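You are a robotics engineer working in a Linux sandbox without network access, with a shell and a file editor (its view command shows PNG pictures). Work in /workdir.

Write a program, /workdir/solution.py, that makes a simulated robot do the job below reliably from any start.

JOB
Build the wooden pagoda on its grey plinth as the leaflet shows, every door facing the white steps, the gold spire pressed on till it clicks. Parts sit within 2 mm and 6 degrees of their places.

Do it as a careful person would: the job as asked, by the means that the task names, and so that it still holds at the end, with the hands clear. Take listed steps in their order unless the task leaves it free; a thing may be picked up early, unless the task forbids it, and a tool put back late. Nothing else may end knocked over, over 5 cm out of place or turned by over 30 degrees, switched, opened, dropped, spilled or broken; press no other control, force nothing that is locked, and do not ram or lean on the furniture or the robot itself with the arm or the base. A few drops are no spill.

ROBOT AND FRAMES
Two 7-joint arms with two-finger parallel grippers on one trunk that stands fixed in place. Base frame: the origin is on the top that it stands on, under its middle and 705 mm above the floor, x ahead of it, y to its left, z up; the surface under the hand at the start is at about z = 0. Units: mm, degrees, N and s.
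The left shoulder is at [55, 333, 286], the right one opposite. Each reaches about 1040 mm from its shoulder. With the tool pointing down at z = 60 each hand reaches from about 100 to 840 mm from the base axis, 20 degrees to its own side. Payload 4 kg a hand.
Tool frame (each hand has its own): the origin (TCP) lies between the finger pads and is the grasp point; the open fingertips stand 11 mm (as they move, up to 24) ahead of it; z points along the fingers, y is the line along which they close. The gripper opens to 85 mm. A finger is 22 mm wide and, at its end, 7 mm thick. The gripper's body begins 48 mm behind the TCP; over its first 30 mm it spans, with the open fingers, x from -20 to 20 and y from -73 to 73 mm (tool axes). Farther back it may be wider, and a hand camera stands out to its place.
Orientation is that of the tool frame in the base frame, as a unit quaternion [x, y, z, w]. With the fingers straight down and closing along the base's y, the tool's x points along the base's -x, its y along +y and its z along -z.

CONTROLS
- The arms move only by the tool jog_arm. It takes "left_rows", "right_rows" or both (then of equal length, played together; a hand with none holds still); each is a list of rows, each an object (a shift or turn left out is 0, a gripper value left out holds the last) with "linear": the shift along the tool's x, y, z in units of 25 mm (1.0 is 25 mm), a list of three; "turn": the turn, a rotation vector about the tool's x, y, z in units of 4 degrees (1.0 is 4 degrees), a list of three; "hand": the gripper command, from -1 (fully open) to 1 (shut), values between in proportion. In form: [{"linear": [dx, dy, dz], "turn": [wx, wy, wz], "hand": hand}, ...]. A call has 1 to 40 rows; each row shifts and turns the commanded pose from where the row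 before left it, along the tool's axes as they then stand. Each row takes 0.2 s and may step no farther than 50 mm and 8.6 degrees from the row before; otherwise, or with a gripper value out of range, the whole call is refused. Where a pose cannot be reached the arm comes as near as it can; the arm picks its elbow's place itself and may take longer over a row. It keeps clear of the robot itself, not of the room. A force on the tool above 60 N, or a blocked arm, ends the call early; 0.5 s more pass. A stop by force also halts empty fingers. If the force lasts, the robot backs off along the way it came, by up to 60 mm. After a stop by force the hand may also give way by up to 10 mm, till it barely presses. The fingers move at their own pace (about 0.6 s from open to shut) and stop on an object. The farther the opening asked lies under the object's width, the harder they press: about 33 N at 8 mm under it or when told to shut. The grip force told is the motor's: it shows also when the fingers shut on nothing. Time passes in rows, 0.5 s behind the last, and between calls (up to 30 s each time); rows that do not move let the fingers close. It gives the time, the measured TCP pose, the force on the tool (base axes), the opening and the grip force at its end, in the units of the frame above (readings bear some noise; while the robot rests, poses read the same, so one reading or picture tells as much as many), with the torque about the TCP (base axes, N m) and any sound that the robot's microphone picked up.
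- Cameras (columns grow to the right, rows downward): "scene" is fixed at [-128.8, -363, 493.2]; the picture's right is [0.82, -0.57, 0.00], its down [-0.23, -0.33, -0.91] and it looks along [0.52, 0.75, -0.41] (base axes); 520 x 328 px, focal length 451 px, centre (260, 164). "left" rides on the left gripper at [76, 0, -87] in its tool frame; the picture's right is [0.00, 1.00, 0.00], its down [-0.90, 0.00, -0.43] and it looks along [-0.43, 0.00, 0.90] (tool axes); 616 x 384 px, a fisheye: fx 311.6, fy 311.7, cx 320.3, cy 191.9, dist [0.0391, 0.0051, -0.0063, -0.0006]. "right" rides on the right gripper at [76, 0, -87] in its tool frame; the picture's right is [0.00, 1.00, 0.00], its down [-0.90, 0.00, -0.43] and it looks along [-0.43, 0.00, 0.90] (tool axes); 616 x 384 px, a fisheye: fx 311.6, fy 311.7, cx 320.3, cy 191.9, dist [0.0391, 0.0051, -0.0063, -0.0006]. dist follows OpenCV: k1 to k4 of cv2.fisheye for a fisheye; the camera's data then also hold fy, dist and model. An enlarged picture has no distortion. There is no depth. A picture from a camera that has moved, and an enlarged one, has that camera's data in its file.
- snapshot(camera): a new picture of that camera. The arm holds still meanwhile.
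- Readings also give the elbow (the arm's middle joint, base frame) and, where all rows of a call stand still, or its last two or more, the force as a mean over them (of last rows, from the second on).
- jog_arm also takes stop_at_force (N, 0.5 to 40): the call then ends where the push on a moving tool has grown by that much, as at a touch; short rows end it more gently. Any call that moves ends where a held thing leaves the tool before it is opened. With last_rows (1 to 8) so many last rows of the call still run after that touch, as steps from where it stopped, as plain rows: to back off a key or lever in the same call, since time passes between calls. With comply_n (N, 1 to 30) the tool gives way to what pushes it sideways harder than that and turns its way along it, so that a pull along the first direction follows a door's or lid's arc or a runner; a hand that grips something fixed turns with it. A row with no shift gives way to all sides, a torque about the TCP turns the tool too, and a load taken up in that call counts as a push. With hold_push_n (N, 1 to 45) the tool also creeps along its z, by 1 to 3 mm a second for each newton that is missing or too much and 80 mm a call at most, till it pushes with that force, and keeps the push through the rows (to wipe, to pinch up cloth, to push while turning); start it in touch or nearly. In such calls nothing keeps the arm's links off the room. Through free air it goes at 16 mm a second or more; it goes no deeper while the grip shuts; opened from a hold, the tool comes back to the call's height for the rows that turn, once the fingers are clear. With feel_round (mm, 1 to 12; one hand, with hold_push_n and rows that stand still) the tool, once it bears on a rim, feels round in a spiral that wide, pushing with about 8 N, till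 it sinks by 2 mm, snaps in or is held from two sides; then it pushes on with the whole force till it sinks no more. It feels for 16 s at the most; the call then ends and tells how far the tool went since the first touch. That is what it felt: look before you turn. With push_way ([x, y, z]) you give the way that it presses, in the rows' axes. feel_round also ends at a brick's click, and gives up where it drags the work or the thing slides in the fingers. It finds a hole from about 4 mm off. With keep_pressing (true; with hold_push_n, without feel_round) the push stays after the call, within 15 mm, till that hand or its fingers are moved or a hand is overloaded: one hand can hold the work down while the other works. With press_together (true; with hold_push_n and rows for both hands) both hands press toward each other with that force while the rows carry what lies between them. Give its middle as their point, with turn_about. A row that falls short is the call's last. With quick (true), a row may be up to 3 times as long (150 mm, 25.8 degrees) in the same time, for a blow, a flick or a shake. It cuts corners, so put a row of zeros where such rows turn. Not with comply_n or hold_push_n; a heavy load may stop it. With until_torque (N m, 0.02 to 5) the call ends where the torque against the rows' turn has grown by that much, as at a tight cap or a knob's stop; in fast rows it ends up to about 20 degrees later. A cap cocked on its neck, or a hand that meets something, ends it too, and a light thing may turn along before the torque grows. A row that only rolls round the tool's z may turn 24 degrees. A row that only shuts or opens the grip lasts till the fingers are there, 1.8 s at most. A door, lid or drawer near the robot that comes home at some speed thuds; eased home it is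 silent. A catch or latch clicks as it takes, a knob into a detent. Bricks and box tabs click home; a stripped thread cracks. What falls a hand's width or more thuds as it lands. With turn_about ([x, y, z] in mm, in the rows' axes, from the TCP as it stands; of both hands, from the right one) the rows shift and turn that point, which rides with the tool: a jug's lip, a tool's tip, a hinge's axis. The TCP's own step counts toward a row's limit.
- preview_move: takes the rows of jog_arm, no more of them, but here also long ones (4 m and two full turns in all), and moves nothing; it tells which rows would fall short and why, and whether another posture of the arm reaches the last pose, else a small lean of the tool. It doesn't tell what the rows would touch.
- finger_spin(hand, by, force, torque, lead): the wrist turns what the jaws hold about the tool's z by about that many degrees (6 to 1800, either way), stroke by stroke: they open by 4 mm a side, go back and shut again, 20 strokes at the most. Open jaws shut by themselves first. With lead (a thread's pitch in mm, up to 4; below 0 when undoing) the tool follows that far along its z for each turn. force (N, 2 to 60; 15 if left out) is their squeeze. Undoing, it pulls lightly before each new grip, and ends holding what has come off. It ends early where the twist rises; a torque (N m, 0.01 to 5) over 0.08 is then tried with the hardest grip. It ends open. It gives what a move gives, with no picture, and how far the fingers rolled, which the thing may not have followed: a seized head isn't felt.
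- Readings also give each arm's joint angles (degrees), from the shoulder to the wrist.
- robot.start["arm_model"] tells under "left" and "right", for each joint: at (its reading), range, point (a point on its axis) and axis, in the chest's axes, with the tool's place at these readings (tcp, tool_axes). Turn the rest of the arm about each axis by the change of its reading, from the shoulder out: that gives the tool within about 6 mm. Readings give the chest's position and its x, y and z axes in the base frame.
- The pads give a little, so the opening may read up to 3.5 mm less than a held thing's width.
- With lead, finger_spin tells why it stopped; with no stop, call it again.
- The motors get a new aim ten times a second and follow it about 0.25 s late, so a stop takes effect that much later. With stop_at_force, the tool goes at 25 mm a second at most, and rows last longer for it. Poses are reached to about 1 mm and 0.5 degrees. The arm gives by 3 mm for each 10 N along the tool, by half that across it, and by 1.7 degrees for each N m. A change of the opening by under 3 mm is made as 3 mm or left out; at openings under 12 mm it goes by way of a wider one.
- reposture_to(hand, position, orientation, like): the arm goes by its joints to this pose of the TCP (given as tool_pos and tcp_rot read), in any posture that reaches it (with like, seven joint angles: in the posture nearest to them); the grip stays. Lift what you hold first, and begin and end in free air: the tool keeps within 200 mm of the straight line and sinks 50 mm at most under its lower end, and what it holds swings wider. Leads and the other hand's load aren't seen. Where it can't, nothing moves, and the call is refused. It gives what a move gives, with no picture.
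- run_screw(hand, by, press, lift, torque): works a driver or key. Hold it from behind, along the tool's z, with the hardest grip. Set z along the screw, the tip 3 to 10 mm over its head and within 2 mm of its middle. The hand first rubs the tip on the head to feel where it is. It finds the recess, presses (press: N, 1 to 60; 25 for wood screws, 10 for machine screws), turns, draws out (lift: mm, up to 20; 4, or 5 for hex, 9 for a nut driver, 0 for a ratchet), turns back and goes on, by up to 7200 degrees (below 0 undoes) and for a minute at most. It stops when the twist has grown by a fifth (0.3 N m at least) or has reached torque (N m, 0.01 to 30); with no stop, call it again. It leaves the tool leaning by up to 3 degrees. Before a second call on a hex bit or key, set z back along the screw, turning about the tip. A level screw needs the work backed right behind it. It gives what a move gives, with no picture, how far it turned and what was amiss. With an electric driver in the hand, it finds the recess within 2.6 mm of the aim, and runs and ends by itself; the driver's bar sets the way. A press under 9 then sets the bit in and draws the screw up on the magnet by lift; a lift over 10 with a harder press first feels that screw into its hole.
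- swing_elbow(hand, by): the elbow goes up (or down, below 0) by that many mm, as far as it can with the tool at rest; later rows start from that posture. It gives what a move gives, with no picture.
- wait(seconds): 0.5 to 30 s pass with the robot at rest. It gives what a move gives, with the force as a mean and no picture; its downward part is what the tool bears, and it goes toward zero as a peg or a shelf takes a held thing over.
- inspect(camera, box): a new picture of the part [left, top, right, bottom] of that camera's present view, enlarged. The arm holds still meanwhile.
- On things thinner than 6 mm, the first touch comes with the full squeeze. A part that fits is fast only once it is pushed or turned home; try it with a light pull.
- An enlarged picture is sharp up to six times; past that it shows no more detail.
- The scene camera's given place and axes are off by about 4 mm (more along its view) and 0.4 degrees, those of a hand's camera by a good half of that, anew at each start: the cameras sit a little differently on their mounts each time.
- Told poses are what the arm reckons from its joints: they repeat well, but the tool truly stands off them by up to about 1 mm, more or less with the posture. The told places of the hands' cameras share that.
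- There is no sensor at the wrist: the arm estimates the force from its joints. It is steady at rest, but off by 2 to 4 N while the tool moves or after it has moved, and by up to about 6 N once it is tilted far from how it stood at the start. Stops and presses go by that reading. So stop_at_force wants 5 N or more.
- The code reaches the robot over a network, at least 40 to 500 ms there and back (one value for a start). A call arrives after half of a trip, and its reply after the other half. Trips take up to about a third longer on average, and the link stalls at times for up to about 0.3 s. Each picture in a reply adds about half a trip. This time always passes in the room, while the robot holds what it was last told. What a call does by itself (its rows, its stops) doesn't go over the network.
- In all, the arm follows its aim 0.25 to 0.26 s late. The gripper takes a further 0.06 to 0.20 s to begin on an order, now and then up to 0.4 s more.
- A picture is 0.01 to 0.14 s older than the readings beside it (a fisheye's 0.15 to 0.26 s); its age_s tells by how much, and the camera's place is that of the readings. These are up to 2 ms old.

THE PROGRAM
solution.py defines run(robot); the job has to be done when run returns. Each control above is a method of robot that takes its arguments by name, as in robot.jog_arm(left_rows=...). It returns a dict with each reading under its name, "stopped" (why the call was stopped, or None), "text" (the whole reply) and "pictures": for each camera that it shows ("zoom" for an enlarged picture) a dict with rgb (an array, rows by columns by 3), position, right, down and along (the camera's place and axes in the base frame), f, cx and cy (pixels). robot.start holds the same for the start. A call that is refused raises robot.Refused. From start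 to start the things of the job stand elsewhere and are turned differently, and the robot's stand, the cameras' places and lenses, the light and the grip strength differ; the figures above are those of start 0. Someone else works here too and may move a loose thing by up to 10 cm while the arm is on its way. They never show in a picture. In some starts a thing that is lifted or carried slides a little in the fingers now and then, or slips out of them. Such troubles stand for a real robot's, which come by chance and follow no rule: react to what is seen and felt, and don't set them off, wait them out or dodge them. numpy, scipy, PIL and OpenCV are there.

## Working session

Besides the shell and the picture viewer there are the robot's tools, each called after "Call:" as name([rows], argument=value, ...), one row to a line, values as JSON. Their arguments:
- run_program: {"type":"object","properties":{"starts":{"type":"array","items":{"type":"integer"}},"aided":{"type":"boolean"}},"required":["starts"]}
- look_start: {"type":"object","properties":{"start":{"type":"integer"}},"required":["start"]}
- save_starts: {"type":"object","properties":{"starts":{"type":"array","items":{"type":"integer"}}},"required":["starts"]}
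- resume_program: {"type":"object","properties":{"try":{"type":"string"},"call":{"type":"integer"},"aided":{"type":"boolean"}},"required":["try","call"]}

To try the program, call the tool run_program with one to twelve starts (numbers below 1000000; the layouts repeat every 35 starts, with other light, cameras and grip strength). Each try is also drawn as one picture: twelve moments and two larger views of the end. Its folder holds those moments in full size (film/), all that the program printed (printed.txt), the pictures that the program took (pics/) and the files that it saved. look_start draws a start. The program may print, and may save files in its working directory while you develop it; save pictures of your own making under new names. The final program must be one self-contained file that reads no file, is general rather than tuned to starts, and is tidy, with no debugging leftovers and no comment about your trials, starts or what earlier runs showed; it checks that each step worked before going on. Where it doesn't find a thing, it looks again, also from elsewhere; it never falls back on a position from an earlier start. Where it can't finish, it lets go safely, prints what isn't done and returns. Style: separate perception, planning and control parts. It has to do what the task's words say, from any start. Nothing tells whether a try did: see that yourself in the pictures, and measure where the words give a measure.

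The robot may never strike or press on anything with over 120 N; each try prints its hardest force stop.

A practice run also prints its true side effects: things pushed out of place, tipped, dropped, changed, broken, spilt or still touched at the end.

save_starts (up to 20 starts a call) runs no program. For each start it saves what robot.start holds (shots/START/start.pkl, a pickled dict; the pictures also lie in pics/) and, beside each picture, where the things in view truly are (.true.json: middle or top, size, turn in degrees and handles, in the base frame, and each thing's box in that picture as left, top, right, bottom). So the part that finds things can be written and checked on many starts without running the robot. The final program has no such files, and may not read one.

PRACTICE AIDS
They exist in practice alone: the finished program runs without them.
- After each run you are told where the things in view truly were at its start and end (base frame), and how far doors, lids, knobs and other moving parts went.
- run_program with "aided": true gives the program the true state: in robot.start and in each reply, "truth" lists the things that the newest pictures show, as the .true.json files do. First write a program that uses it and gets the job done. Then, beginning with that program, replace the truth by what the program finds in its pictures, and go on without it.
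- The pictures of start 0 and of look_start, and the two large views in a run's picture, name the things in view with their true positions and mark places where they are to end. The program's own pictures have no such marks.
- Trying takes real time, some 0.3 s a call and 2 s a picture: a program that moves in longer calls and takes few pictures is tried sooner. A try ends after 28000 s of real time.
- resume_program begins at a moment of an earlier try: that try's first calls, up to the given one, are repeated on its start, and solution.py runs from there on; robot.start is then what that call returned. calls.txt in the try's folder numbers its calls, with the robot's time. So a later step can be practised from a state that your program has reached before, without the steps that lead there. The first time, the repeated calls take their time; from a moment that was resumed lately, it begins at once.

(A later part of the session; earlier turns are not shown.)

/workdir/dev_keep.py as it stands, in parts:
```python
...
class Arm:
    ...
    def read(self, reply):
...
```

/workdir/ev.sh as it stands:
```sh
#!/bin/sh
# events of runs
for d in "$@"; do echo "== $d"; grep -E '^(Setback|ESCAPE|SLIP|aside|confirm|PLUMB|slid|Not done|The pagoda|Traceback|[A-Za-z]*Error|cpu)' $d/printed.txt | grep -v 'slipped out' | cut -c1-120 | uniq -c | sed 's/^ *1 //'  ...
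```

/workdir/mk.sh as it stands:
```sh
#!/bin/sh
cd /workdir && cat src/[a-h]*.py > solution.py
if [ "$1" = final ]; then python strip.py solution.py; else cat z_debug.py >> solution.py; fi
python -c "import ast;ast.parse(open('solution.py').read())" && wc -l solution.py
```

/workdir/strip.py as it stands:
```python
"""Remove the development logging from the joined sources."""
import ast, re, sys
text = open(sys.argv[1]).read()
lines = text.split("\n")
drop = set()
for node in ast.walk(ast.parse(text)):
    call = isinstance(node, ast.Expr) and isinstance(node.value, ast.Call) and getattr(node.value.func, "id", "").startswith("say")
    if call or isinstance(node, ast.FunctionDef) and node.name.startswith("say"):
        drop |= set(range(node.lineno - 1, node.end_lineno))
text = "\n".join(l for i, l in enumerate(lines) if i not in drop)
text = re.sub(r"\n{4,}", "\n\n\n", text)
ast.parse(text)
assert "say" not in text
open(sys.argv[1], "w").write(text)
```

Call:
run_program(starts=[111,112,113,114,115,116,117,118,119,120,121,122])

```text
start 111: the program ran to its end; ended at 520 s after 282 calls; force stops 0; side effects: none; picture: runs/033_start111/film.png
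truly, at the start (base frame, mm): pagoda plinth middle [323.0, -86.0, 17.0], turned 89.0 degrees; large pagoda storey middle [229.0, 195.0, 28.0], turned -15.0 degrees; large pagoda roof middle [321.0, 308.0, 24.0], turned -89.0 degrees; medium pagoda storey middle [253.0, -230.0, 28.0], turned -174.0 degrees; medium pagoda roof middle [351.0, -274.0, 24.0], turned -95.0 degrees; small pagoda storey middle [249.0, -314.0, 28.0], turned -106.0 degrees; small pagoda roof middle [328.0, 177.0, 24.0], turned -87.0 degrees; pagoda spire middle [224.0, 291.0, 26.0], turned -95.0 degrees; teal fish ball middle [478.0, 284.0, 52.0], turned -90.0 degrees; green and orange spiky ball middle [579.0, 269.0, 59.0], turned 11.0 degrees; pink and blue spiky ball middle [535.0, 369.0, 59.0], turned 13.0 degrees; clear scalloped dish middle [531.0, 308.0, 15.0], turned -90.0 degrees; leaflet middle [603.0, -118.0, 133.0], turned -84.0 degrees; grey plush raccoon middle [719.0, 226.0, 90.0]; yellow stacking ring middle [500.0, -425.0, 61.0], turned -90.0 degrees; orange stacking ring middle [500.0, -425.0, 43.0], turned -90.0 degrees
truly, at the end (base frame, mm): pagoda plinth middle [323.0, -85.0, 17.0], turned 89.0 degrees; large pagoda storey middle [318.0, -85.0, 46.0], turned 89.0 degrees; large pagoda roof middle [319.0, -85.0, 76.0], turned -1.0 degrees; medium pagoda storey middle [319.0, -86.0, 106.0], turned 89.0 degrees; medium pagoda roof middle [319.0, -86.0, 136.0], turned -91.0 degrees; small pagoda storey middle [319.0, -86.0, 166.0], turned 89.0 degrees; small pagoda roof middle [319.0, -85.0, 196.0], turned 179.0 degrees; pagoda spire middle [319.0, -85.0, 226.0], turned -158.0 degrees; wooden play tray middle [307.0, -272.0, 7.0], turned -92.0 degrees; leaflet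 middle [603.0, -118.0, 133.0], turned -84.0 degrees; yellow stacking ring middle [500.0, -425.0, 61.0], turned -90.0 degrees; green stacking ring middle [365.0, -415.0, 9.0], turned -90.0 degrees; orange stacking ring middle [500.0, -425.0, 43.0], turned -90.0 degrees; red stacking ring middle [500.0, -425.0, 25.0], turned -90.0 degrees; ring stacker middle [500.0, -425.0, 72.0], turned -90.0 degrees; blue stacking ring middle [285.0, -470.0, 9.0], turned -90.0 degrees
 0.4] -0.3
located small roof [[319.  -86.8 176.3] y88.6 t0.2 c0.98 a0.99 v0.70] change [ 0.7 -0.6  0. ]
offset [[317.9 -86.3  -1.7] y89.0 t0.0 c0.98 a0.97 v0.35] [[319.1 -86.9 176.2] y88.7 t0.0 c0.95 a0.99 v0.70]
located small roof [[318.2 -83.4 176. ] y88.7 t0.1 c0.95 a0.98 v0.70] change [-0.8  3.4 -0.3]
offset [[318.7 -83.3  -2. ] y89.1 t0.0 c1.00 a0.98 v0.41] [[318.  -83.3 175.8] y88.8 t0.0 c0.95 a0.99 v0.70]
PLUMB [ 0.3 -0.3  0. ]
SEATED spire [0. 0. 0.] 0.0
The pagoda is built.
cpu 41

start 112: the program ran to its end; ended at 411 s after 250 calls; force stops 0; side effects: none; picture: runs/033_start112/film.png
truly, at the start (base frame, mm): pagoda plinth middle [354.0, -53.0, 17.0], turned -100.0 degrees; large pagoda storey middle [198.0, 206.0, 28.0], turned -29.0 degrees; large pagoda roof middle [315.0, 292.0, 24.0], turned -103.0 degrees; medium pagoda storey middle [270.0, -204.0, 28.0], turned -169.0 degrees; medium pagoda roof middle [372.0, -238.0, 24.0], turned -90.0 degrees; small pagoda storey middle [275.0, -288.0, 28.0], turned -101.0 degrees; small pagoda roof middle [289.0, 164.0, 24.0], turned -101.0 degrees; pagoda spire middle [216.0, 300.0, 26.0], turned -109.0 degrees; leaflet middle [554.0, -134.0, 133.0], turned -92.0 degrees; teal fish ball middle [478.0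, 284.0, 52.0], turned -90.0 degrees; yellow stacking ring middle [500.0, -425.0, 61.0], turned -90.0 degrees; orange stacking ring middle [500.0, -425.0, 43.0], turned -90.0 degrees; wooden play tray middle [328.0, -241.0, 7.0], turned -87.0 degrees; green and orange spiky ball middle [579.0, 269.0, 59.0], turned 11.0 degrees; red stacking ring middle [500.0, -425.0, 25.0], turned -90.0 degrees; ring stacker middle [500.0, -425.0, 72.0], turned -90.0 degrees
truly, at the end (base frame, mm): pagoda plinth middle [354.0, -55.0, 17.0], turned -100.0 degrees; large pagoda storey middle [359.0, -56.0, 46.0], turned -100.0 degrees; large pagoda roof middle [358.0, -55.0, 76.0], turned -100.0 degrees; medium pagoda storey middle [359.0, -55.0, 106.0], turned -100.0 degrees; medium pagoda roof middle [359.0, -55.0, 136.0], turned -10.0 degrees; small pagoda storey middle [359.0, -55.0, 166.0], turned -99.0 degrees; small pagoda roof middle [358.0, -55.0, 196.0], turned -99.0 degrees; pagoda spire middle [358.0, -55.0, 226.0], turned -122.0 degrees; leaflet middle [554.0, -134.0, 133.0], turned -92.0 degrees; wooden play tray middle [328.0, -241.0, 7.0], turned -87.0 degrees; yellow stacking ring middle [500.0, -425.0, 61.0], turned -90.0 degrees; orange stacking ring middle [500.0, -425.0, 43.0], turned -90.0 degrees; green stacking ring middle [365.0, -415.0, 9.0], turned -90.0 degrees; red stacking ring middle [500.0, -425.0, 25.0], turned -90.0 degrees; ring stacker middle [500.0, -425.0, 72.0], turned -90.0 degrees; blue stacking ring middle [285.0, -470.0, 9.0], turned -90.0 degrees
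.1]
located small roof [[359.3 -56.3 175.6] y-99.3 t0.1 c0.95 a0.98 v0.70] change [ 0.9 -1.  -1.3]
offset [[359.4 -54.8  -1.8] y-99.9 t0.0 c0.99 a0.96 v0.42] [[359.9 -57.  174.7] y-99.1 t0.0 c0.94 a0.88 v0.71]
located small roof [[356.8 -54.3 175.2] y-99.0 t0.1 c0.97 a0.99 v0.70] change [-2.6  2.  -0.3]
offset [[357.5 -55.9  -2. ] y-100.0 t0.0 c0.99 a0.98 v0.36] [[356.6 -54.2 175.1] y-99.0 t0.0 c0.97 a0.99 v0.71]
PLUMB [-0.2 -0.3  0. ]
SEATED spire [0. 0. 0.] 0.0
The pagoda is built.
cpu 37

start 113: the program ran to its end; ended at 472 s after 247 calls; force stops 0; side effects: none; picture: runs/033_start113/film.png
truly, at the start (base frame, mm): pagoda plinth middle [328.0, -70.0, 17.0], turned 63.0 degrees; large pagoda storey middle [246.0, 188.0, 28.0], turned -12.0 degrees; large pagoda roof middle [332.0, 306.0, 24.0], turned -86.0 degrees; medium pagoda storey middle [267.0, -227.0, 28.0], turned -171.0 degrees; medium pagoda roof middle [367.0, -266.0, 24.0], turned -92.0 degrees; small pagoda storey middle [268.0, -311.0, 28.0], turned -103.0 degrees; small pagoda roof middle [346.0, 175.0, 24.0], turned -84.0 degrees; pagoda spire middle [235.0, 284.0, 26.0], turned -92.0 degrees; teal fish ball middle [478.0, 284.0, 52.0], turned -90.0 degrees; green and orange spiky ball middle [579.0, 269.0, 59.0], turned 11.0 degrees; pink and blue spiky ball middle [535.0, 369.0, 59.0], turned 13.0 degrees; wooden play tray middle [298.0, 242.0, 7.0], turned -92.0 degrees; clear scalloped dish middle [531.0, 308.0, 15.0], turned -90.0 degrees; leaflet middle [596.0, -121.0, 133.0], turned -92.0 degrees; grey plush raccoon middle [719.0, 226.0, 90.0]; wooden play tray middle [323.0, -267.0, 7.0], turned -89.0 degrees
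truly, at the end (base frame, mm): pagoda plinth middle [328.0, -70.0, 17.0], turned 63.0 degrees; large pagoda storey middle [324.0, -68.0, 46.0], turned 63.0 degrees; large pagoda roof middle [324.0, -68.0, 76.0], turned -27.0 degrees; medium pagoda storey middle [325.0, -68.0, 106.0], turned 63.0 degrees; medium pagoda roof middle [325.0, -68.0, 136.0], turned -26.0 degrees; small pagoda storey middle [325.0, -68.0, 166.0], turned 64.0 degrees; small pagoda roof middle [325.0, -68.0, 196.0], turned -116.0 degrees; pagoda spire middle [325.0, -68.0, 226.0], turned -121.0 degrees; leaflet middle [596.0, -121.0, 133.0], turned -92.0 degrees; wooden play tray middle [323.0, -267.0, 7.0], turned -89.0 degrees; yellow stacking ring middle [500.0, -425.0, 61.0], turned -90.0 degrees; green stacking ring middle [365.0, -415.0, 9.0], turned -90.0 degrees; orange stacking ring middle [500.0, -425.0, 43.0], turned -90.0 degrees; red stacking ring middle [500.0, -425.0, 25.0], turned -90.0 degrees; ring stacker middle [500.0, -425.0, 72.0], turned -90.0 degrees; blue stacking ring middle [285.0, -470.0, 9.0], turned -90.0 degrees
[1.2 1.3 2.2]
located small roof [[326.8 -69.1 176.5] y63.6 t0.1 c0.95 a0.98 v0.76] change [-0.2 -0.1 -1.5]
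offset [[325.8 -67.6  -3.3] y63.3 t0.0 c0.97 a0.97 v0.36] [[327.  -69.3 176.2] y63.6 t0.0 c0.95 a0.97 v0.75]
located small roof [[324.9 -69.3 176.8] y63.6 t0.2 c0.98 a1.00 v0.74] change [-1.9 -0.2  0.3]
offset [[324.1 -71.    0.3] y63.3 t0.0 c0.99 a0.95 v0.41] [[324.7 -69.2 176.5] y63.6 t0.0 c0.95 a0.98 v0.75]
PLUMB [0.9 0.  0. ]
SEATED spire [0. 0. 0.] 0.0
The pagoda is built.
cpu 34

start 114: the program ran to its end; ended at 439 s after 271 calls; force stops 0; side effects: none; picture: runs/033_start114/film.png
truly, at the start (base frame, mm): pagoda plinth middle [306.0, 367.0, 17.0], turned -180.0 degrees; large pagoda storey middle [232.0, 561.0, 28.0], turned -1.0 degrees; large pagoda roof middle [294.0, 692.0, 24.0], turned -75.0 degrees; medium pagoda storey middle [279.0, 229.0, 28.0], turned -171.0 degrees; medium pagoda roof middle [379.0, 191.0, 24.0], turned -92.0 degrees; small pagoda storey middle [280.0, 145.0, 28.0], turned -103.0 degrees; small pagoda roof middle [332.0, 567.0, 24.0], turned -73.0 degrees; pagoda spire middle [203.0, 652.0, 26.0], turned -81.0 degrees; yellow stacking ring middle [500.0, 25.0, 61.0], turned -90.0 degrees; teal fish ball middle [478.0, 734.0, 52.0], turned -90.0 degrees; orange stacking ring middle [500.0, 25.0, 43.0], turned -90.0 degrees; green stacking ring middle [365.0, 35.0, 9.0], turned -90.0 degrees; green and orange spiky ball middle [579.0, 719.0, 59.0], turned 11.0 degrees; red stacking ring middle [500.0, 25.0, 25.0], turned -90.0 degrees; ring stacker middle [500.0, 25.0, 72.0], turned -90.0 degrees; wooden play tray middle [273.0, 623.0, 7.0], turned -81.0 degrees
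truly, at the end (base frame, mm): pagoda plinth middle [307.0, 367.0, 17.0], turned -180.0 degrees; large pagoda storey middle [307.0, 362.0, 46.0], turned -180.0 degrees; large pagoda roof middle [307.0, 362.0, 76.0], turned -90.0 degrees; medium pagoda storey middle [307.0, 362.0, 106.0], turned -180.0 degrees; medium pagoda roof middle [308.0, 362.0, 136.0], turned -90.0 degrees; small pagoda storey middle [307.0, 362.0, 166.0], turned -180.0 degrees; small pagoda roof middle [307.0, 362.0, 196.0], turned -90.0 degrees; pagoda spire middle [307.0, 362.0, 226.0], turned -139.0 degrees; leaflet middle [557.0, 322.0, 133.0], turned -92.0 degrees; wooden play tray middle [335.0, 190.0, 7.0], turned -89.0 degrees; green stacking ring middle [365.0, 35.0, 9.0], turned -90.0 degrees; yellow stacking ring middle [500.0, 25.0, 61.0], turned -90.0 degrees; orange stacking ring middle [500.0, 25.0, 43.0], turned -90.0 degrees; red stacking ring middle [500.0, 25.0, 25.0], turned -90.0 degrees; ring stacker middle [500.0, 25.0, 72.0], turned -90.0 degrees; blue stacking ring middle [285.0, -20.0, 9.0], turned -90.0 degrees
truly, parts that move: shape sorter lid turns from 0 (shut) to 115 (open) degrees: -0 at the start, -0 to -0 on the way, -0 at the end; music box drum turns from 0 (shut) to 360 (open) degrees: -0 at the start, -0 to -0 on the way, -0 at the end; music box crank turns from 0 (shut) to 360 (open) degrees: -0 at the start, -0 to -0 on the way, -0 at the end
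ocated small roof [[307.7 360.4 176.4] y-179.5 t0.1 c0.98 a0.99 v0.77] change [-0.2 -1.3 -0.6]
offset [[306.8 361.1  -0.7] y-179.6 t0.0 c1.00 a0.98 v0.37] [[307.7 360.  176.2] y-179.4 t0.0 c0.98 a0.98 v0.77]
located small roof [[307.3 362.9 176.6] y-179.3 t0.1 c0.98 a0.99 v0.77] change [-0.4  2.6  0.2]
offset [[307.2 363.   -0.9] y-179.5 t0.0 c0.97 a1.00 v0.30] [[307.3 363.2 176.3] y-179.4 t0.0 c0.98 a1.00 v0.77]
PLUMB [ 0.5 -0.4  0. ]
SEATED spire [0. 0. 0.] 0.0
The pagoda is built.
cpu 42

start 115: the program ran to its end; ended at 458 s after 275 calls; force stops 0; side effects: none; picture: runs/033_start115/film.png
truly, at the start (base frame, mm): pagoda plinth middle [232.0, -82.0, 17.0], turned 107.0 degrees; large pagoda storey middle [182.0, 113.0, 28.0], turned -9.0 degrees; large pagoda roof middle [261.0, 235.0, 24.0], turned -83.0 degrees; medium pagoda storey middle [226.0, -236.0, 28.0], turned -173.0 degrees; medium pagoda roof middle [325.0, -279.0, 24.0], turned -94.0 degrees; small pagoda storey middle [224.0, -320.0, 28.0], turned -105.0 degrees; small pagoda roof middle [282.0, 105.0, 24.0], turned -81.0 degrees; pagoda spire middle [166.0, 207.0, 26.0], turned -89.0 degrees; leaflet middle [513.0, -134.0, 133.0], turned -93.0 degrees; yellow stacking ring middle [450.0, -475.0, 61.0], turned -90.0 degrees; orange stacking ring middle [450.0, -475.0, 43.0], turned -90.0 degrees; teal fish ball middle [428.0, 234.0, 52.0], turned -90.0 degrees; green and orange spiky ball middle [529.0, 219.0, 59.0], turned 11.0 degrees; red stacking ring middle [450.0, -475.0, 25.0], turned -90.0 degrees; ring stacker middle [450.0, -475.0, 72.0], turned -90.0 degrees; wooden play tray middle [281.0, -277.0, 7.0], turned -91.0 degrees
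truly, at the end (base frame, mm): pagoda plinth middle [228.0, -82.0, 17.0], turned 108.0 degrees; large pagoda storey middle [224.0, -83.0, 46.0], turned 108.0 degrees; large pagoda roof middle [224.0, -83.0, 76.0], turned -162.0 degrees; medium pagoda storey middle [224.0, -83.0, 106.0], turned 108.0 degrees; medium pagoda roof middle [224.0, -83.0, 136.0], turned -72.0 degrees; small pagoda storey middle [224.0, -83.0, 166.0], turned 108.0 degrees; small pagoda roof middle [224.0, -82.0, 196.0], turned -72.0 degrees; pagoda spire middle [224.0, -82.0, 226.0], turned -100.0 degrees; wooden play tray middle [281.0, -277.0, 7.0], turned -91.0 degrees; leaflet middle [513.0, -134.0, 133.0], turned -93.0 degrees; green stacking ring middle [315.0, -465.0, 9.0], turned -90.0 degrees; yellow stacking ring middle [450.0, -475.0, 61.0], turned -90.0 degrees; orange stacking ring middle [450.0, -475.0, 43.0], turned -90.0 degrees; wooden play tray middle [231.0, 169.0, 7.0], turned -89.0 degrees; red stacking ring middle [450.0, -475.0, 25.0], turned -90.0 degrees; ring stacker middle [450.0, -475.0, 72.0], turned -90.0 degrees
truly, parts that move: top grey drawer slides from 0 (shut) to 296 (open) mm: 0 at the start, 0 to 0 on the way, 0 at the end; middle grey drawer slides from 0 (shut) to 296 (open) mm: 0 at the start, 0 to 0 on the way, 0 at the end; left birch drawer slides from 0 (shut) to 304 (open) mm: 0 at the start, 0 to 0 on the way, 0 at the end
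 -0.8] 0.1
located small roof [[224.7 -81.7 177.2] y107.7 t0.1 c0.83 a1.00 v0.71] change [-0.2  1.   0.2]
offset [[223.6 -81.5  -0.2] y107.4 t0.0 c1.00 a0.99 v0.32] [[224.7 -81.7 177.2] y107.6 t0.0 c0.83 a0.99 v0.71]
located small roof [[225.  -80.  177.6] y108.0 t0.1 c0.95 a1.00 v0.72] change [0.3 1.7 0.4]
offset [[225.3 -80.4   0.4] y107.5 t0.0 c0.99 a0.98 v0.39] [[224.8 -80.  177.6] y108.0 t0.0 c0.95 a1.00 v0.72]
PLUMB [0.3 0.  0. ]
SEATED spire [0. 0. 0.] 0.0
The pagoda is built.
cpu 35

start 116: the program ran to its end; ended at 445 s after 271 calls; force stops 0; side effects: none; picture: runs/033_start116/film.png
truly, at the start (base frame, mm): pagoda plinth middle [239.0, -34.0, 17.0], turned 170.0 degrees; large pagoda storey middle [247.0, 173.0, 28.0], turned -6.0 degrees; large pagoda roof middle [320.0, 299.0, 24.0], turned -80.0 degrees; medium pagoda storey middle [248.0, -187.0, 28.0], turned -174.0 degrees; medium pagoda roof middle [347.0, -230.0, 24.0], turned -95.0 degrees; small pagoda storey middle [245.0, -271.0, 28.0], turned -106.0 degrees; small pagoda roof middle [347.0, 170.0, 24.0], turned -78.0 degrees; pagoda spire middle [226.0, 267.0, 26.0], turned -86.0 degrees; leaflet middle [543.0, -129.0, 133.0], turned -90.0 degrees; yellow stacking ring middle [500.0, -425.0, 61.0], turned -90.0 degrees; teal fish ball middle [478.0, 284.0, 52.0], turned -90.0 degrees; orange stacking ring middle [500.0, -425.0, 43.0], turned -90.0 degrees; wooden play tray middle [303.0, -229.0, 7.0], turned -92.0 degrees; red stacking ring middle [500.0, -425.0, 25.0], turned -90.0 degrees; ring stacker middle [500.0, -425.0, 72.0], turned -90.0 degrees; green and orange spiky ball middle [579.0, 269.0, 59.0], turned 11.0 degrees
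truly, at the end (base frame, mm): pagoda plinth middle [240.0, -34.0, 17.0], turned 170.0 degrees; large pagoda storey middle [239.0, -39.0, 46.0], turned 170.0 degrees; large pagoda roof middle [239.0, -39.0, 76.0], turned -101.0 degrees; medium pagoda storey middle [240.0, -39.0, 106.0], turned 169.0 degrees; medium pagoda roof middle [239.0, -39.0, 136.0], turned -12.0 degrees; small pagoda storey middle [239.0, -39.0, 166.0], turned 168.0 degrees; small pagoda roof middle [239.0, -38.0, 196.0], turned -102.0 degrees; pagoda spire middle [239.0, -38.0, 226.0], turned -100.0 degrees; wooden play tray middle [303.0, -229.0, 7.0], turned -92.0 degrees; leaflet middle [543.0, -129.0, 133.0], turned -90.0 degrees; green stacking ring middle [365.0, -415.0, 9.0], turned -90.0 degrees; yellow stacking ring middle [500.0, -425.0, 61.0], turned -90.0 degrees; orange stacking ring middle [500.0, -425.0, 43.0], turned -90.0 degrees; blue stacking ring middle [285.0, -470.0, 9.0], turned -90.0 degrees; red stacking ring middle [500.0, -425.0, 25.0], turned -90.0 degrees; wooden play tray middle [292.0, 231.0, 7.0], turned -86.0 degrees
truly, parts that move: left birch drawer slides from 0 (shut) to 304 (open) mm: 0 at the start, 0 to 0 on the way, 0 at the end
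5] -0.3
located small roof [[239.9 -39.6 176.7] y168.2 t0.2 c0.94 a0.97 v0.72] change [ 1.2 -1.4 -0.3]
offset [[239.4 -39.7  -0.6] y169.7 t0.0 c1.00 a0.96 v0.41] [[240.2 -40.1 176.2] y168.6 t0.0 c0.94 a0.91 v0.72]
located small roof [[238.9 -38.  176.7] y168.4 t0.0 c0.97 a0.99 v0.72] change [-1.1  1.6 -0.1]
offset [[239.6 -38.7  -1.9] y169.7 t0.0 c0.97 a0.98 v0.35] [[238.8 -38.  176.6] y168.4 t0.0 c0.96 a0.96 v0.72]
PLUMB [0.  0.1 0. ]
SEATED spire [0. 0. 0.] 0.0
The pagoda is built.
cpu 41

start 117: the program ran to its end; ended at 468 s after 254 calls; force stops 0; side effects: none; picture: runs/033_start117/film.png
truly, at the start (base frame, mm): pagoda plinth middle [345.0, -52.0, 17.0], turned -142.0 degrees; large pagoda storey middle [206.0, 191.0, 28.0], turned -12.0 degrees; large pagoda roof middle [293.0, 308.0, 24.0], turned -86.0 degrees; medium pagoda storey middle [273.0, -212.0, 28.0], turned -175.0 degrees; medium pagoda roof middle [371.0, -257.0, 24.0], turned -96.0 degrees; small pagoda storey middle [269.0, -296.0, 28.0], turned -107.0 degrees; small pagoda roof middle [306.0, 177.0, 24.0], turned -84.0 degrees; pagoda spire middle [196.0, 286.0, 26.0], turned -92.0 degrees; teal fish ball middle [478.0, 284.0, 52.0], turned -90.0 degrees; green and orange spiky ball middle [579.0, 269.0, 59.0], turned 11.0 degrees; pink and blue spiky ball middle [535.0, 369.0, 59.0], turned 13.0 degrees; leaflet middle [578.0, -67.0, 133.0], turned -90.0 degrees; clear scalloped dish middle [531.0, 308.0, 15.0], turned -90.0 degrees; wooden play tray middle [327.0, -255.0, 7.0], turned -93.0 degrees; grey plush raccoon middle [719.0, 226.0, 90.0]; red plush dog middle [717.0, 406.0, 103.0]
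truly, at the end (base frame, mm): pagoda plinth middle [343.0, -52.0, 17.0], turned -143.0 degrees; large pagoda storey middle [345.0, -56.0, 46.0], turned -143.0 degrees; large pagoda roof middle [346.0, -56.0, 76.0], turned -53.0 degrees; medium pagoda storey middle [346.0, -56.0, 106.0], turned -142.0 degrees; medium pagoda roof middle [346.0, -55.0, 136.0], turned -52.0 degrees; small pagoda storey middle [346.0, -55.0, 166.0], turned -141.0 degrees; small pagoda roof middle [346.0, -55.0, 196.0], turned -141.0 degrees; pagoda spire middle [346.0, -55.0, 226.0], turned -87.0 degrees; leaflet middle [578.0, -67.0, 133.0], turned -90.0 degrees; wooden play tray middle [327.0, -255.0, 7.0], turned -93.0 degrees; yellow stacking ring middle [500.0, -425.0, 61.0], turned -90.0 degrees; orange stacking ring middle [500.0, -425.0, 43.0], turned -90.0 degrees; green stacking ring middle [365.0, -415.0, 9.0], turned -90.0 degrees; red stacking ring middle [500.0, -425.0, 25.0], turned -90.0 degrees; ring stacker middle [500.0, -425.0, 72.0], turned -90.0 degrees; blue stacking ring middle [285.0, -470.0, 9.0], turned -90.0 degrees
truly, parts that move: top grey drawer slides from 0 (shut) to 296 (open) mm: 0 at the start, 0 to 0 on the way, 0 at the end; middle grey drawer slides from 0 (shut) to 296 (open) mm: 0 at the start, 0 to 0 on the way, 0 at the end; left birch drawer slides from 0 (shut) to 304 (open) mm: 0 at the start, 0 to 0 on the way, 0 at the end
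]
located small roof [[346.9 -55.8 177.4] y-141.4 t0.0 c0.70 a0.97 v0.75] change [ 0.6 -1.3  0.3]
offset [[346.5 -56.8   0.1] y-143.5 t0.0 c0.99 a0.96 v0.38] [[347.  -55.9 177.2] y-141.4 t0.0 c0.70 a0.91 v0.77]
located small roof [[346.9 -55.1 177.4] y-141.2 t0.1 c0.98 a0.95 v0.76] change [-0.   0.6 -0. ]
offset [[345.5 -55.6  -0.1] y-143.4 t0.0 c0.98 a0.85 v0.32] [[346.7 -55.  177. ] y-141.2 t0.0 c0.98 a0.94 v0.77]
PLUMB [0.8 0.8 0. ]
SEATED spire [0. 0. 0.] 0.0
The pagoda is built.
cpu 40

start 118: the program ran to its end; ended at 435 s after 255 calls; force stops 0; side effects: none; picture: runs/033_start118/film.png
truly, at the start (base frame, mm): pagoda plinth middle [284.0, -40.0, 17.0], turned -33.0 degrees; large pagoda storey middle [243.0, 155.0, 28.0], turned -10.0 degrees; large pagoda roof middle [325.0, 275.0, 24.0], turned -84.0 degrees; medium pagoda storey middle [253.0, -231.0, 28.0], turned -164.0 degrees; medium pagoda roof middle [357.0, -258.0, 24.0], turned -85.0 degrees; small pagoda storey middle [264.0, -315.0, 28.0], turned -96.0 degrees; small pagoda roof middle [343.0, 145.0, 24.0], turned -82.0 degrees; pagoda spire middle [229.0, 250.0, 26.0], turned -90.0 degrees; leaflet middle [605.0, -132.0, 133.0], turned -91.0 degrees; wooden play tray middle [314.0, -264.0, 7.0], turned -82.0 degrees; teal fish ball middle [478.0, 284.0, 52.0], turned -90.0 degrees; yellow stacking ring middle [500.0, -425.0, 61.0], turned -90.0 degrees; green and orange spiky ball middle [579.0, 269.0, 59.0], turned 11.0 degrees; orange stacking ring middle [500.0, -425.0, 43.0], turned -90.0 degrees; red stacking ring middle [500.0, -425.0, 25.0], turned -90.0 degrees; green stacking ring middle [365.0, -415.0, 9.0], turned -90.0 degrees
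truly, at the end (base frame, mm): pagoda plinth middle [284.0, -40.0, 17.0], turned -33.0 degrees; large pagoda storey middle [286.0, -36.0, 46.0], turned -33.0 degrees; large pagoda roof middle [287.0, -36.0, 76.0], turned -123.0 degrees; medium pagoda storey middle [287.0, -36.0, 106.0], turned -33.0 degrees; medium pagoda roof middle [287.0, -36.0, 136.0], turned -33.0 degrees; small pagoda storey middle [286.0, -36.0, 166.0], turned -33.0 degrees; small pagoda roof middle [286.0, -36.0, 196.0], turned -122.0 degrees; pagoda spire middle [286.0, -36.0, 226.0], turned -116.0 degrees; wooden play tray middle [314.0, -264.0, 7.0], turned -82.0 degrees; leaflet middle [605.0, -132.0, 133.0], turned -91.0 degrees; green stacking ring middle [365.0, -415.0, 9.0], turned -90.0 degrees; yellow stacking ring middle [500.0, -425.0, 61.0], turned -90.0 degrees; orange stacking ring middle [500.0, -425.0, 43.0], turned -90.0 degrees; red stacking ring middle [500.0, -425.0, 25.0], turned -90.0 degrees; ring stacker middle [500.0, -425.0, 72.0], turned -90.0 degrees; wooden play tray middle [293.0, 210.0, 7.0], turned -90.0 degrees
truly, parts that move: top grey drawer slides from 0 (shut) to 296 (open) mm: 0 at the start, 0 to 0 on the way, 0 at the end; middle grey drawer slides from 0 (shut) to 296 (open) mm: 0 at the start, 0 to 0 on the way, 0 at the end; left birch drawer slides from 0 (shut) to 304 (open) mm: 0 at the start, 0 to 0 on the way, 0 at the end
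6 -0.3]
located small roof [[286.3 -36.6 176.7] y-32.7 t0.2 c0.98 a0.99 v0.76] change [ 0.5 -0.9 -0.4]
offset [[285.8 -36.7  -0.5] y-33.4 t0.0 c1.00 a0.97 v0.28] [[286.4 -36.6 176.7] y-32.5 t0.0 c0.98 a0.99 v0.77]
located small roof [[284.4 -34.5 177. ] y-32.3 t0.1 c0.95 a1.00 v0.76] change [-1.9  2.1  0.3]
offset [[284.5 -35.2  -0.1] y-33.3 t0.0 c0.98 a0.91 v0.30] [[284.3 -34.4 176.7] y-32.3 t0.0 c0.94 a1.00 v0.78]
PLUMB [0.2 0.4 0. ]
SEATED spire [0. 0. 0.] 0.0
The pagoda is built.
cpu 42

start 119: the program ran to its end; ended at 365 s after 245 calls; force stops 0; side effects: none; picture: runs/033_start119/film.png
truly, at the start (base frame, mm): pagoda plinth middle [238.0, 381.0, 17.0], turned -24.0 degrees; large pagoda storey middle [228.0, 594.0, 28.0], turned -1.0 degrees; large pagoda roof middle [289.0, 726.0, 24.0], turned -75.0 degrees; medium pagoda storey middle [231.0, 226.0, 28.0], turned -170.0 degrees; medium pagoda roof middle [332.0, 189.0, 24.0], turned -91.0 degrees; small pagoda storey middle [234.0, 142.0, 28.0], turned -102.0 degrees; small pagoda roof middle [328.0, 601.0, 24.0], turned -73.0 degrees; pagoda spire middle [198.0, 686.0, 26.0], turned -81.0 degrees; yellow stacking ring middle [500.0, 25.0, 61.0], turned -90.0 degrees; green stacking ring middle [365.0, 35.0, 9.0], turned -90.0 degrees; orange stacking ring middle [500.0, 25.0, 43.0], turned -90.0 degrees; red stacking ring middle [500.0, 25.0, 25.0], turned -90.0 degrees; ring stacker middle [500.0, 25.0, 72.0], turned -90.0 degrees; blue stacking ring middle [285.0, -20.0, 9.0], turned -90.0 degrees; wooden play tray middle [268.0, 657.0, 7.0], turned -81.0 degrees; red cube block middle [330.0, -90.0, 16.0], turned -90.0 degrees
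truly, at the end (base frame, mm): pagoda plinth middle [238.0, 381.0, 17.0], turned -24.0 degrees; large pagoda storey middle [241.0, 385.0, 46.0], turned -24.0 degrees; large pagoda roof middle [241.0, 385.0, 76.0], turned -114.0 degrees; medium pagoda storey middle [241.0, 385.0, 106.0], turned -24.0 degrees; medium pagoda roof middle [241.0, 385.0, 136.0], turned -115.0 degrees; small pagoda storey middle [241.0, 385.0, 166.0], turned -24.0 degrees; small pagoda roof middle [241.0, 385.0, 196.0], turned -114.0 degrees; pagoda spire middle [241.0, 385.0, 226.0], turned -139.0 degrees; wooden play tray middle [288.0, 188.0, 7.0], turned -88.0 degrees; leaflet middle [586.0, 375.0, 133.0], turned -89.0 degrees; green stacking ring middle [365.0, 35.0, 9.0], turned -90.0 degrees; yellow stacking ring middle [500.0, 25.0, 61.0], turned -90.0 degrees; blue stacking ring middle [285.0, -20.0, 9.0], turned -90.0 degrees; orange stacking ring middle [500.0, 25.0, 43.0], turned -90.0 degrees; red stacking ring middle [500.0, 25.0, 25.0], turned -90.0 degrees; ring stacker middle [500.0, 25.0, 72.0], turned -90.0 degrees
truly, parts that move: shape sorter lid turns from 0 (shut) to 115 (open) degrees: -0 at the start, -0 to -0 on the way, -0 at the end; music box drum turns from 0 (shut) to 360 (open) degrees: -0 at the start, -0 to -0 on the way, -0 at the end; music box crank turns from 0 (shut) to 360 (open) degrees: -0 at the start, -0 to -0 on the way, -0 at the end
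 0.8] -0.0
located small roof [[241.4 384.9 176. ] y-24.8 t0.1 c0.97 a1.00 v0.70] change [-0.2 -0.9 -1.1]
offset [[241.3 385.1  -2.1] y-24.7 t0.0 c1.00 a0.92 v0.36] [[241.5 384.8 175.8] y-24.8 t0.0 c0.96 a0.99 v0.70]
located small roof [[241.5 386.6 176.5] y-24.6 t0.1 c0.98 a0.99 v0.70] change [0.1 1.7 0.6]
offset [[241.2 385.9  -1.6] y-24.7 t0.0 c1.00 a0.97 v0.43] [[241.5 386.7 176.5] y-24.6 t0.0 c0.98 a1.00 v0.70]
PLUMB [0.2 0.2 0. ]
SEATED spire [0. 0. 0.] 0.0
The pagoda is built.
cpu 38

start 120: the program ran to its end; ended at 407 s after 259 calls; force stops 0; side effects: none; picture: runs/033_start120/film.png
truly, at the start (base frame, mm): pagoda plinth middle [327.0, 437.0, 17.0], turned 31.0 degrees; large pagoda storey middle [196.0, 703.0, 28.0], turned -22.0 degrees; large pagoda roof middle [300.0, 804.0, 24.0], turned -96.0 degrees; medium pagoda storey middle [243.0, 281.0, 28.0], turned -173.0 degrees; medium pagoda roof middle [342.0, 238.0, 24.0], turned -94.0 degrees; small pagoda storey middle [241.0, 197.0, 28.0], turned -105.0 degrees; small pagoda roof middle [292.0, 673.0, 24.0], turned -94.0 degrees; pagoda spire middle [201.0, 799.0, 26.0], turned -102.0 degrees; yellow stacking ring middle [500.0, 75.0, 61.0], turned -90.0 degrees; orange stacking ring middle [500.0, 75.0, 43.0], turned -90.0 degrees; red stacking ring middle [500.0, 75.0, 25.0], turned -90.0 degrees; ring stacker middle [500.0, 75.0, 72.0], turned -90.0 degrees; green stacking ring middle [365.0, 85.0, 9.0], turned -90.0 degrees; shape sorter lid middle [463.0, -115.0, 89.0], turned to -0.0 degrees (shut 0.0, open 115.0); red cube block middle [330.0, -40.0, 16.0], turned -90.0 degrees; blue stacking ring middle [285.0, 30.0, 9.0], turned -90.0 degrees
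truly, at the end (base frame, mm): pagoda plinth middle [327.0, 437.0, 17.0], turned 31.0 degrees; large pagoda storey middle [325.0, 441.0, 46.0], turned 31.0 degrees; large pagoda roof middle [325.0, 441.0, 76.0], turned -60.0 degrees; medium pagoda storey middle [325.0, 441.0, 106.0], turned 30.0 degrees; medium pagoda roof middle [325.0, 441.0, 136.0], turned -60.0 degrees; small pagoda storey middle [325.0, 440.0, 166.0], turned 30.0 degrees; small pagoda roof middle [325.0, 440.0, 196.0], turned -150.0 degrees; pagoda spire middle [325.0, 440.0, 226.0], turned -128.0 degrees; leaflet middle [564.0, 437.0, 133.0], turned -91.0 degrees; wooden play tray middle [298.0, 239.0, 7.0], turned -91.0 degrees; yellow stacking ring middle [500.0, 75.0, 61.0], turned -90.0 degrees; green stacking ring middle [365.0, 85.0, 9.0], turned -90.0 degrees; orange stacking ring middle [500.0, 75.0, 43.0], turned -90.0 degrees; red stacking ring middle [500.0, 75.0, 25.0], turned -90.0 degrees; ring stacker middle [500.0, 75.0, 72.0], turned -90.0 degrees; blue stacking ring middle [285.0, 30.0, 9.0], turned -90.0 degrees
truly, parts that move: shape sorter lid turns from 0 (shut) to 115 (open) degrees: -0 at the start, -0 to -0 on the way, -0 at the end; top grey drawer slides from 0 (shut) to 296 (open) mm: 0 at the start, 0 to 0 on the way, 0 at the end; middle grey drawer slides from 0 (shut) to 296 (open) mm: 0 at the start, 0 to 0 on the way, 0 at the end; left birch drawer slides from 0 (shut) to 304 (open) mm: 0 at the start, 0 to 0 on the way, 0 at the end
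 -0.2] 0.1
located small roof [[326.1 438.5 176.3] y29.8 t0.2 c0.85 a0.98 v0.73] change [ 1.1 -0.9 -0.2]
offset [[326.6 438.6  -1.4] y31.4 t0.0 c0.88 a0.98 v0.35] [[326.1 438.3 176.1] y29.9 t0.0 c0.85 a0.91 v0.75]
located small roof [[324.  441.5 176.9] y30.0 t0.0 c0.97 a1.00 v0.74] change [-2.1  3.   0.6]
offset [[323.1 442.   -0.5] y31.4 t0.0 c0.98 a0.99 v0.41] [[324.1 441.6 176.6] y30.0 t0.0 c0.97 a0.99 v0.76]
PLUMB [ 0.3 -0.4  0. ]
SEATED spire [0. 0. 0.] 0.0
The pagoda is built.
cpu 37

start 121: the program ran to its end; ended at 388 s after 238 calls; force stops 0; side effects: none; picture: runs/033_start121/film.png
truly, at the start (base frame, mm): pagoda plinth middle [236.0, 410.0, 17.0], turned 151.0 degrees; large pagoda storey middle [238.0, 602.0, 28.0], turned 3.0 degrees; large pagoda roof middle [291.0, 737.0, 24.0], turned -71.0 degrees; medium pagoda storey middle [281.0, 247.0, 28.0], turned -171.0 degrees; medium pagoda roof middle [382.0, 210.0, 24.0], turned -92.0 degrees; small pagoda storey middle [284.0, 163.0, 28.0], turned -103.0 degrees; small pagoda roof middle [338.0, 615.0, 24.0], turned -69.0 degrees; pagoda spire middle [203.0, 692.0, 26.0], turned -77.0 degrees; yellow stacking ring middle [500.0, 25.0, 61.0], turned -90.0 degrees; shape sorter lid middle [463.0, -165.0, 89.0], turned to -0.0 degrees (shut 0.0, open 115.0); orange stacking ring middle [500.0, 25.0, 43.0], turned -90.0 degrees; green stacking ring middle [365.0, 35.0, 9.0], turned -90.0 degrees; red cube block middle [330.0, -90.0, 16.0], turned -90.0 degrees; red stacking ring middle [500.0, 25.0, 25.0], turned -90.0 degrees; blue stacking ring middle [285.0, -20.0, 9.0], turned -90.0 degrees; ring stacker middle [500.0, 25.0, 72.0], turned -90.0 degrees
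truly, at the end (base frame, mm): pagoda plinth middle [236.0, 410.0, 17.0], turned 151.0 degrees; large pagoda storey middle [234.0, 406.0, 46.0], turned 151.0 degrees; large pagoda roof middle [234.0, 406.0, 76.0], turned -29.0 degrees; medium pagoda storey middle [235.0, 406.0, 106.0], turned 151.0 degrees; medium pagoda roof middle [234.0, 406.0, 136.0], turned -29.0 degrees; small pagoda storey middle [234.0, 406.0, 166.0], turned 151.0 degrees; small pagoda roof middle [234.0, 406.0, 196.0], turned -29.0 degrees; pagoda spire middle [234.0, 406.0, 226.0], turned -107.0 degrees; wooden play tray middle [338.0, 209.0, 7.0], turned -89.0 degrees; leaflet middle [599.0, 353.0, 133.0], turned -84.0 degrees; green stacking ring middle [365.0, 35.0, 9.0], turned -90.0 degrees; yellow stacking ring middle [500.0, 25.0, 61.0], turned -90.0 degrees; blue stacking ring middle [285.0, -20.0, 9.0], turned -90.0 degrees; orange stacking ring middle [500.0, 25.0, 43.0], turned -90.0 degrees; wooden play tray middle [275.0, 667.0, 7.0], turned -77.0 degrees; red stacking ring middle [500.0, 25.0, 25.0], turned -90.0 degrees
truly, parts that move: shape sorter lid turns from 0 (shut) to 115 (open) degrees: -0 at the start, -0 to -0 on the way, -0 at the end; music box drum turns from 0 (shut) to 360 (open) degrees: -0 at the start, -0 to -0 on the way, -0 at the end; music box crank turns from 0 (shut) to 360 (open) degrees: -0 at the start, -0 to -0 on the way, -0 at the end; left birch drawer slides from 0 (shut) to 304 (open) mm: 0 at the start, 0 to 0 on the way, 0 at the end
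1  3.1]
located small roof [[233.4 404.8 176.5] y150.6 t0.3 c0.94 a0.98 v0.72] change [-0.3 -2.4 -0.7]
offset [[232.6 404.3  -1.3] y150.8 t0.0 c1.00 a0.98 v0.41] [[233.6 404.1 175.8] y151.1 t0.0 c0.93 a0.91 v0.71]
located small roof [[232.7 408.3 176.4] y150.6 t0.0 c0.99 a0.98 v0.72] change [-0.7  3.5 -0.1]
offset [[232.9 407.3  -2.1] y150.7 t0.0 c0.97 a0.97 v0.34] [[232.6 408.6 176.1] y150.6 t0.0 c0.98 a0.99 v0.72]
PLUMB [0.4 0.5 0. ]
SEATED spire [0. 0. 0.] 0.0
The pagoda is built.
cpu 39

start 122: the program ran to its end; ended at 458 s after 245 calls; force stops 0; side effects: none; picture: runs/033_start122/film.png
truly, at the start (base frame, mm): pagoda plinth middle [230.0, -75.0, 17.0], turned -122.0 degrees; large pagoda storey middle [235.0, 190.0, 28.0], turned -2.0 degrees; large pagoda roof middle [299.0, 321.0, 24.0], turned -76.0 degrees; medium pagoda storey middle [266.0, -234.0, 28.0], turned -173.0 degrees; medium pagoda roof middle [366.0, -276.0, 24.0], turned -94.0 degrees; small pagoda storey middle [265.0, -318.0, 28.0], turned -105.0 degrees; small pagoda roof middle [336.0, 195.0, 24.0], turned -74.0 degrees; pagoda spire middle [208.0, 282.0, 26.0], turned -82.0 degrees; leaflet middle [573.0, -128.0, 133.0], turned -95.0 degrees; teal fish ball middle [478.0, 284.0, 52.0], turned -90.0 degrees; green and orange spiky ball middle [579.0, 269.0, 59.0], turned 11.0 degrees; pink and blue spiky ball middle [535.0, 369.0, 59.0], turned 13.0 degrees; clear scalloped dish middle [531.0, 308.0, 15.0], turned -90.0 degrees; wooden play tray middle [322.0, -275.0, 7.0], turned -91.0 degrees; grey plush raccoon middle [719.0, 226.0, 90.0]; red plush dog middle [717.0, 406.0, 103.0]
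truly, at the end (base frame, mm): pagoda plinth middle [232.0, -78.0, 17.0], turned -122.0 degrees; large pagoda storey middle [236.0, -80.0, 46.0], turned -122.0 degrees; large pagoda roof middle [236.0, -80.0, 76.0], turned -122.0 degrees; medium pagoda storey middle [237.0, -80.0, 106.0], turned -122.0 degrees; medium pagoda roof middle [236.0, -80.0, 136.0], turned -32.0 degrees; small pagoda storey middle [236.0, -80.0, 166.0], turned -122.0 degrees; small pagoda roof middle [235.0, -80.0, 196.0], turned -122.0 degrees; pagoda spire middle [235.0, -80.0, 226.0], turned -104.0 degrees; wooden play tray middle [322.0, -275.0, 7.0], turned -91.0 degrees; leaflet middle [573.0, -128.0, 133.0], turned -95.0 degrees; green stacking ring middle [365.0, -415.0, 9.0], turned -90.0 degrees; yellow stacking ring middle [500.0, -425.0, 61.0], turned -90.0 degrees; blue stacking ring middle [285.0, -470.0, 9.0], turned -90.0 degrees; orange stacking ring middle [500.0, -425.0, 43.0], turned -90.0 degrees; red stacking ring middle [500.0, -425.0, 25.0], turned -90.0 degrees; ring stacker middle [500.0, -425.0, 72.0], turned -90.0 degrees
truly, parts that move: top grey drawer slides from 0 (shut) to 296 (open) mm: 0 at the start, 0 to 0 on the way, 0 at the end; middle grey drawer slides from 0 (shut) to 296 (open) mm: 0 at the start, 0 to 0 on the way, 0 at the end; left birch drawer slides from 0 (shut) to 304 (open) mm: 0 at the start, 0 to 0 on the way, 0 at the end
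ocated small roof [[236.7 -81.2 176.7] y-121.4 t0.3 c0.96 a1.00 v0.75] change [ 1.1 -0.8  0.1]
offset [[236.5 -81.5  -0.5] y-122.1 t0.0 c0.97 a0.98 v0.38] [[236.8 -81.4 176.6] y-121.3 t0.0 c0.96 a0.97 v0.75]
located small roof [[234.2 -79.9 176.4] y-121.3 t0.1 c0.97 a0.98 v0.75] change [-2.5  1.3 -0.3]
offset [[234.8 -80.4  -1. ] y-122.2 t0.0 c0.96 a0.96 v0.33] [[234.2 -80.  176.4] y-121.2 t0.0 c0.97 a1.00 v0.75]
PLUMB [-0.2  0.3  0. ]
SEATED spire [0. 0. 0.] 0.0
The pagoda is built.
cpu 36
```

```bash
cd /workdir; ./ev.sh runs/033* | grep -v -E '^(PLUMB|slid|cpu|The pagoda)'; python t12.py runs/033* 2>&1 | grep -i top | cut -c1-150; grep -h -E "^(pressed|felt|lowered)" runs/03[23]*/printed.txt | awk '{print $1,($1=="pressed"?$2:"")}' | sort | uniq -c
```

```text
== runs/033_start111
== runs/033_start112
== runs/033_start113
== runs/033_start114
Setback: the fingers met something on their way to the large storey.
== runs/033_start115
== runs/033_start116
== runs/033_start117
== runs/033_start118
== runs/033_start119
== runs/033_start120
== runs/033_start121
Setback: the small storey is not between the fingers.
== runs/033_start122
0 mean 6 [ 0.3 -0.4  0.5 -0.4  0.4 -0.3] lateral [ 0.5 -0.4  1.2 -0.7  0.7 -0.2] top 0.7 scatter [0.9 1. ]
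0 mean 6 [-0.  -0.2 -0.   0.1 -0.6 -0.4] lateral [-0.2 -0.2  0.   0.4 -0.9  0.2] top 0.9 scatter [1.5 1. ]
0 mean 6 [ 0.6  0.5  0.8 -0.1  1.2 -0.5] lateral [0.3 0.7 0.9 0.  1.2 0. ] top 1.2 scatter [1.5 1.4]
0 mean 5 [ 0.2 -0.8  0.4 -0.8  0.1 -0.7] lateral [ 0.4 -0.8  0.7 -0.6  0.4 -0.7] top 0.8 scatter [0.8 0.8]
0 mean 6 [ 0.3 -0.2  0.6  0.3  0.4  0.5] lateral [ 0.4 -0.   0.7 -0.1  0.3  0.4] top 0.5 scatter [0.7 0.8]
0 mean 5 [ 0.2 -0.9  0.1  0.1 -0.4  0.2] lateral [ 0.2 -1.  -0.1 -0.3 -0.3  0.2] top 0.4 scatter [0.7 1. ]
0 mean 6 [0.2 0.1 0.7 0.4 0.9 0.9] lateral [0.1 0.1 0.3 0.4 0.9 0.7] top 1.2 scatter [0.3 0.6]
0 mean 6 [ 0.8  0.2  0.3  0.3 -0.   0.2] lateral [ 0.6  0.3  0.2  0.3 -0.3  0.3] top 0.4 scatter [0.5 0.7]
0 mean 5 [ 0.7  0.2  0.8 -0.1 -0.   0.2] lateral [0.7 0.1 0.6 0.1 0.2 0.3] top 0.3 scatter [0.7 0.6]
0 mean 5 [-0.1  0.4 -0.2  0.6  0.1 -0.3] lateral [ 0.   0.6 -0.2  0.4  0.3 -0. ] top 0.3 scatter [0.4 0.6]
0 mean 4 [ 0.7  0.   0.6 -0.1 -0.1  0.2] lateral [ 0.9  0.   0.8 -0.1  0.5  0. ] top 0.5 scatter [0.8 0.7]
0 mean 6 [ 0.9  0.5  0.6  0.5 -0.1  0.5] lateral [0.9 0.4 0.8 0.3 0.2 0.4] top 0.4 scatter [0.7 0.9]
     46 felt 
    168 lowered 
     21 pressed 16
     10 pressed 24
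```

```bash
cd /workdir; cp solution.py dev_keep.py; ./mk.sh final; python - <<'E'
import ast,re
src=open('/workdir/solution.py').read()
tree=ast.parse(src)
# names defined but used only once
names=[n.name for n in ast.walk(tree) if isinstance(n,(ast.FunctionDef,ast.ClassDef))]
names+=[t.id for n in tree.body if isinstance(n,ast.Assign) for x in n.targets for t in ast.walk(x) if isinstance(t,ast.Name)]
names+=[n.attr for n in ast.walk(tree) if isinstance(n,ast.Attribute) and isinstance(n.ctx,ast.Store)]
names+=[a.asname or a.name for n in tree.body if isinstance(n,(ast.Import,ast.ImportFrom)) for a in n.names]
print([n for n in set(names) if len(re.findall(r'\b'+n+r'\b',src))<2])
for f in ast.walk(tree):
    if isinstance(f,ast.FunctionDef):
        st={n.id for n in ast.walk(f) if isinstance(n,ast.Name) and isinstance(n.ctx,ast.Store)}|{a.arg for a in f.args.args}
        ld={n.id for n in ast.walk(f) if isinstance(n,ast.Name) and isinstance(n.ctx,ast.Load)}
        if st-ld-{'_','self'}: print(f.name, st-ld)
E
grep -n -E '#' solution.py | grep -v '=====' | cut -c1-130; grep -n -E 'print|open\(|truth|pickle' solution.py; tail -32 solution.py
```

```text
1933 solution.py
['run']
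detour {'found'}
22:# Geometry
169:# The kit (each part's origin is the middle of its underside, -y its front)
183:    seat: float         # height at which the next part rests on this one
185:    grip_span: tuple    # heights between which the pads may bear
186:    period: float       # turn after which its shape repeats; 0 if round
187:    rests: tuple        # tilts in which the robot leaves it on a level surface
281:# Perception
372:    agreement: float    # share of the outline that lies on edges of the picture
373:    coverage: float     # share of the outline that the picture shows
676:# Planning
679:GRIP_PLAY = 16.0        # how much wider than a part the fingers come and go
680:LOOK_HEIGHT = 70.0      # how far over a grasp the hand stops to look
681:WRIST_ROLL = 140.0      # beyond this roll the arm would swing its elbow out
682:RESTING = np.array([12, -8, 0, 50, 0, 70, 0])               # the posture in which an idle arm waits
683:MOUNTING_LEAN = {"storey": 35, "roof": 35, "spire": 14}     # the most that the hand leans against what it mounts
811:        self.places = {}                # poses of the resting parts
812:        self.traces = {}                # where the lost parts were last
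813:        self.spots = {}                 # level places on which the parts have stood
814:        self.tried = []                 # tool poses that led to nothing
815:        self.ground = np.empty((0, 2))  # outline of the area from the robot out to the kit
816:        self.caution = 0.0              # how much higher the arms keep after they have met something
1196:# Control
1198:CARRYING_STEP = 15.0    # mm a row: slow enough that a part which slips out is not flung
1378:# How far a guess may be off: three shifts (mm) and three turns (degrees)
1385:FARTHEST_STRAY = 130    # mm that a part may have gone from its place, or from the kit's area
1394:        self.walls = {}         # what has been seen of each storey's four walls
1395:        self.decoys = []        # colours and places of things that only looked like a part
1592:        if on_edge(part, arm.carried):      # it shows only its edge, so the fingers' opening has to tell
1610:PATIENCE = 45                   # steps that one part may cost; a setback counts as three
1612:PLUMB_LIMIT = 1.2               # how far the top may stand off the axis
1613:PLUMB_GAIN = 1.3                # the arm and the pads give way by part of a small shift
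1630:    # ----- the tower -----
1660:    # ----- taking and leaving -----
1740:    # ----- mounting -----
1855:    # ----- the whole job -----
1913:        print(f"Not done: the {', the '.join(missing)}." if missing else "The pagoda is built.")
1926:                print(f"Setback: {setback}.")

    def finish(self):
        """Set down what is still held, and take the hands away."""
        for arm in self.arms:
            if arm.load:
                    self.set_down(arm)
        for arm in self.arms * 2:
                self.mover.rest(arm)
        missing = [part.name for part in KIT[len(self.tower):]]
        print(f"Not done: the {', the '.join(missing)}." if missing else "The pagoda is built.")

    def build(self):
        """Step on till the pagoda stands; whatever goes wrong, look again and go on from what is found."""
        steps, trouble = collections.Counter(), None
        while len(self.tower) < len(KIT) and steps[len(self.tower)] < PATIENCE:
            steps[len(self.tower)] += 1
            try:
                if trouble:
                    trouble, pending = None, trouble
                    self.recover(pending)
                self.step()
            except Exception as setback:
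                print(f"Setback: {setback}.")
                steps[len(self.tower)] += 2
                trouble = setback
        self.finish()


def run(robot):
    Builder(robot).build()
```

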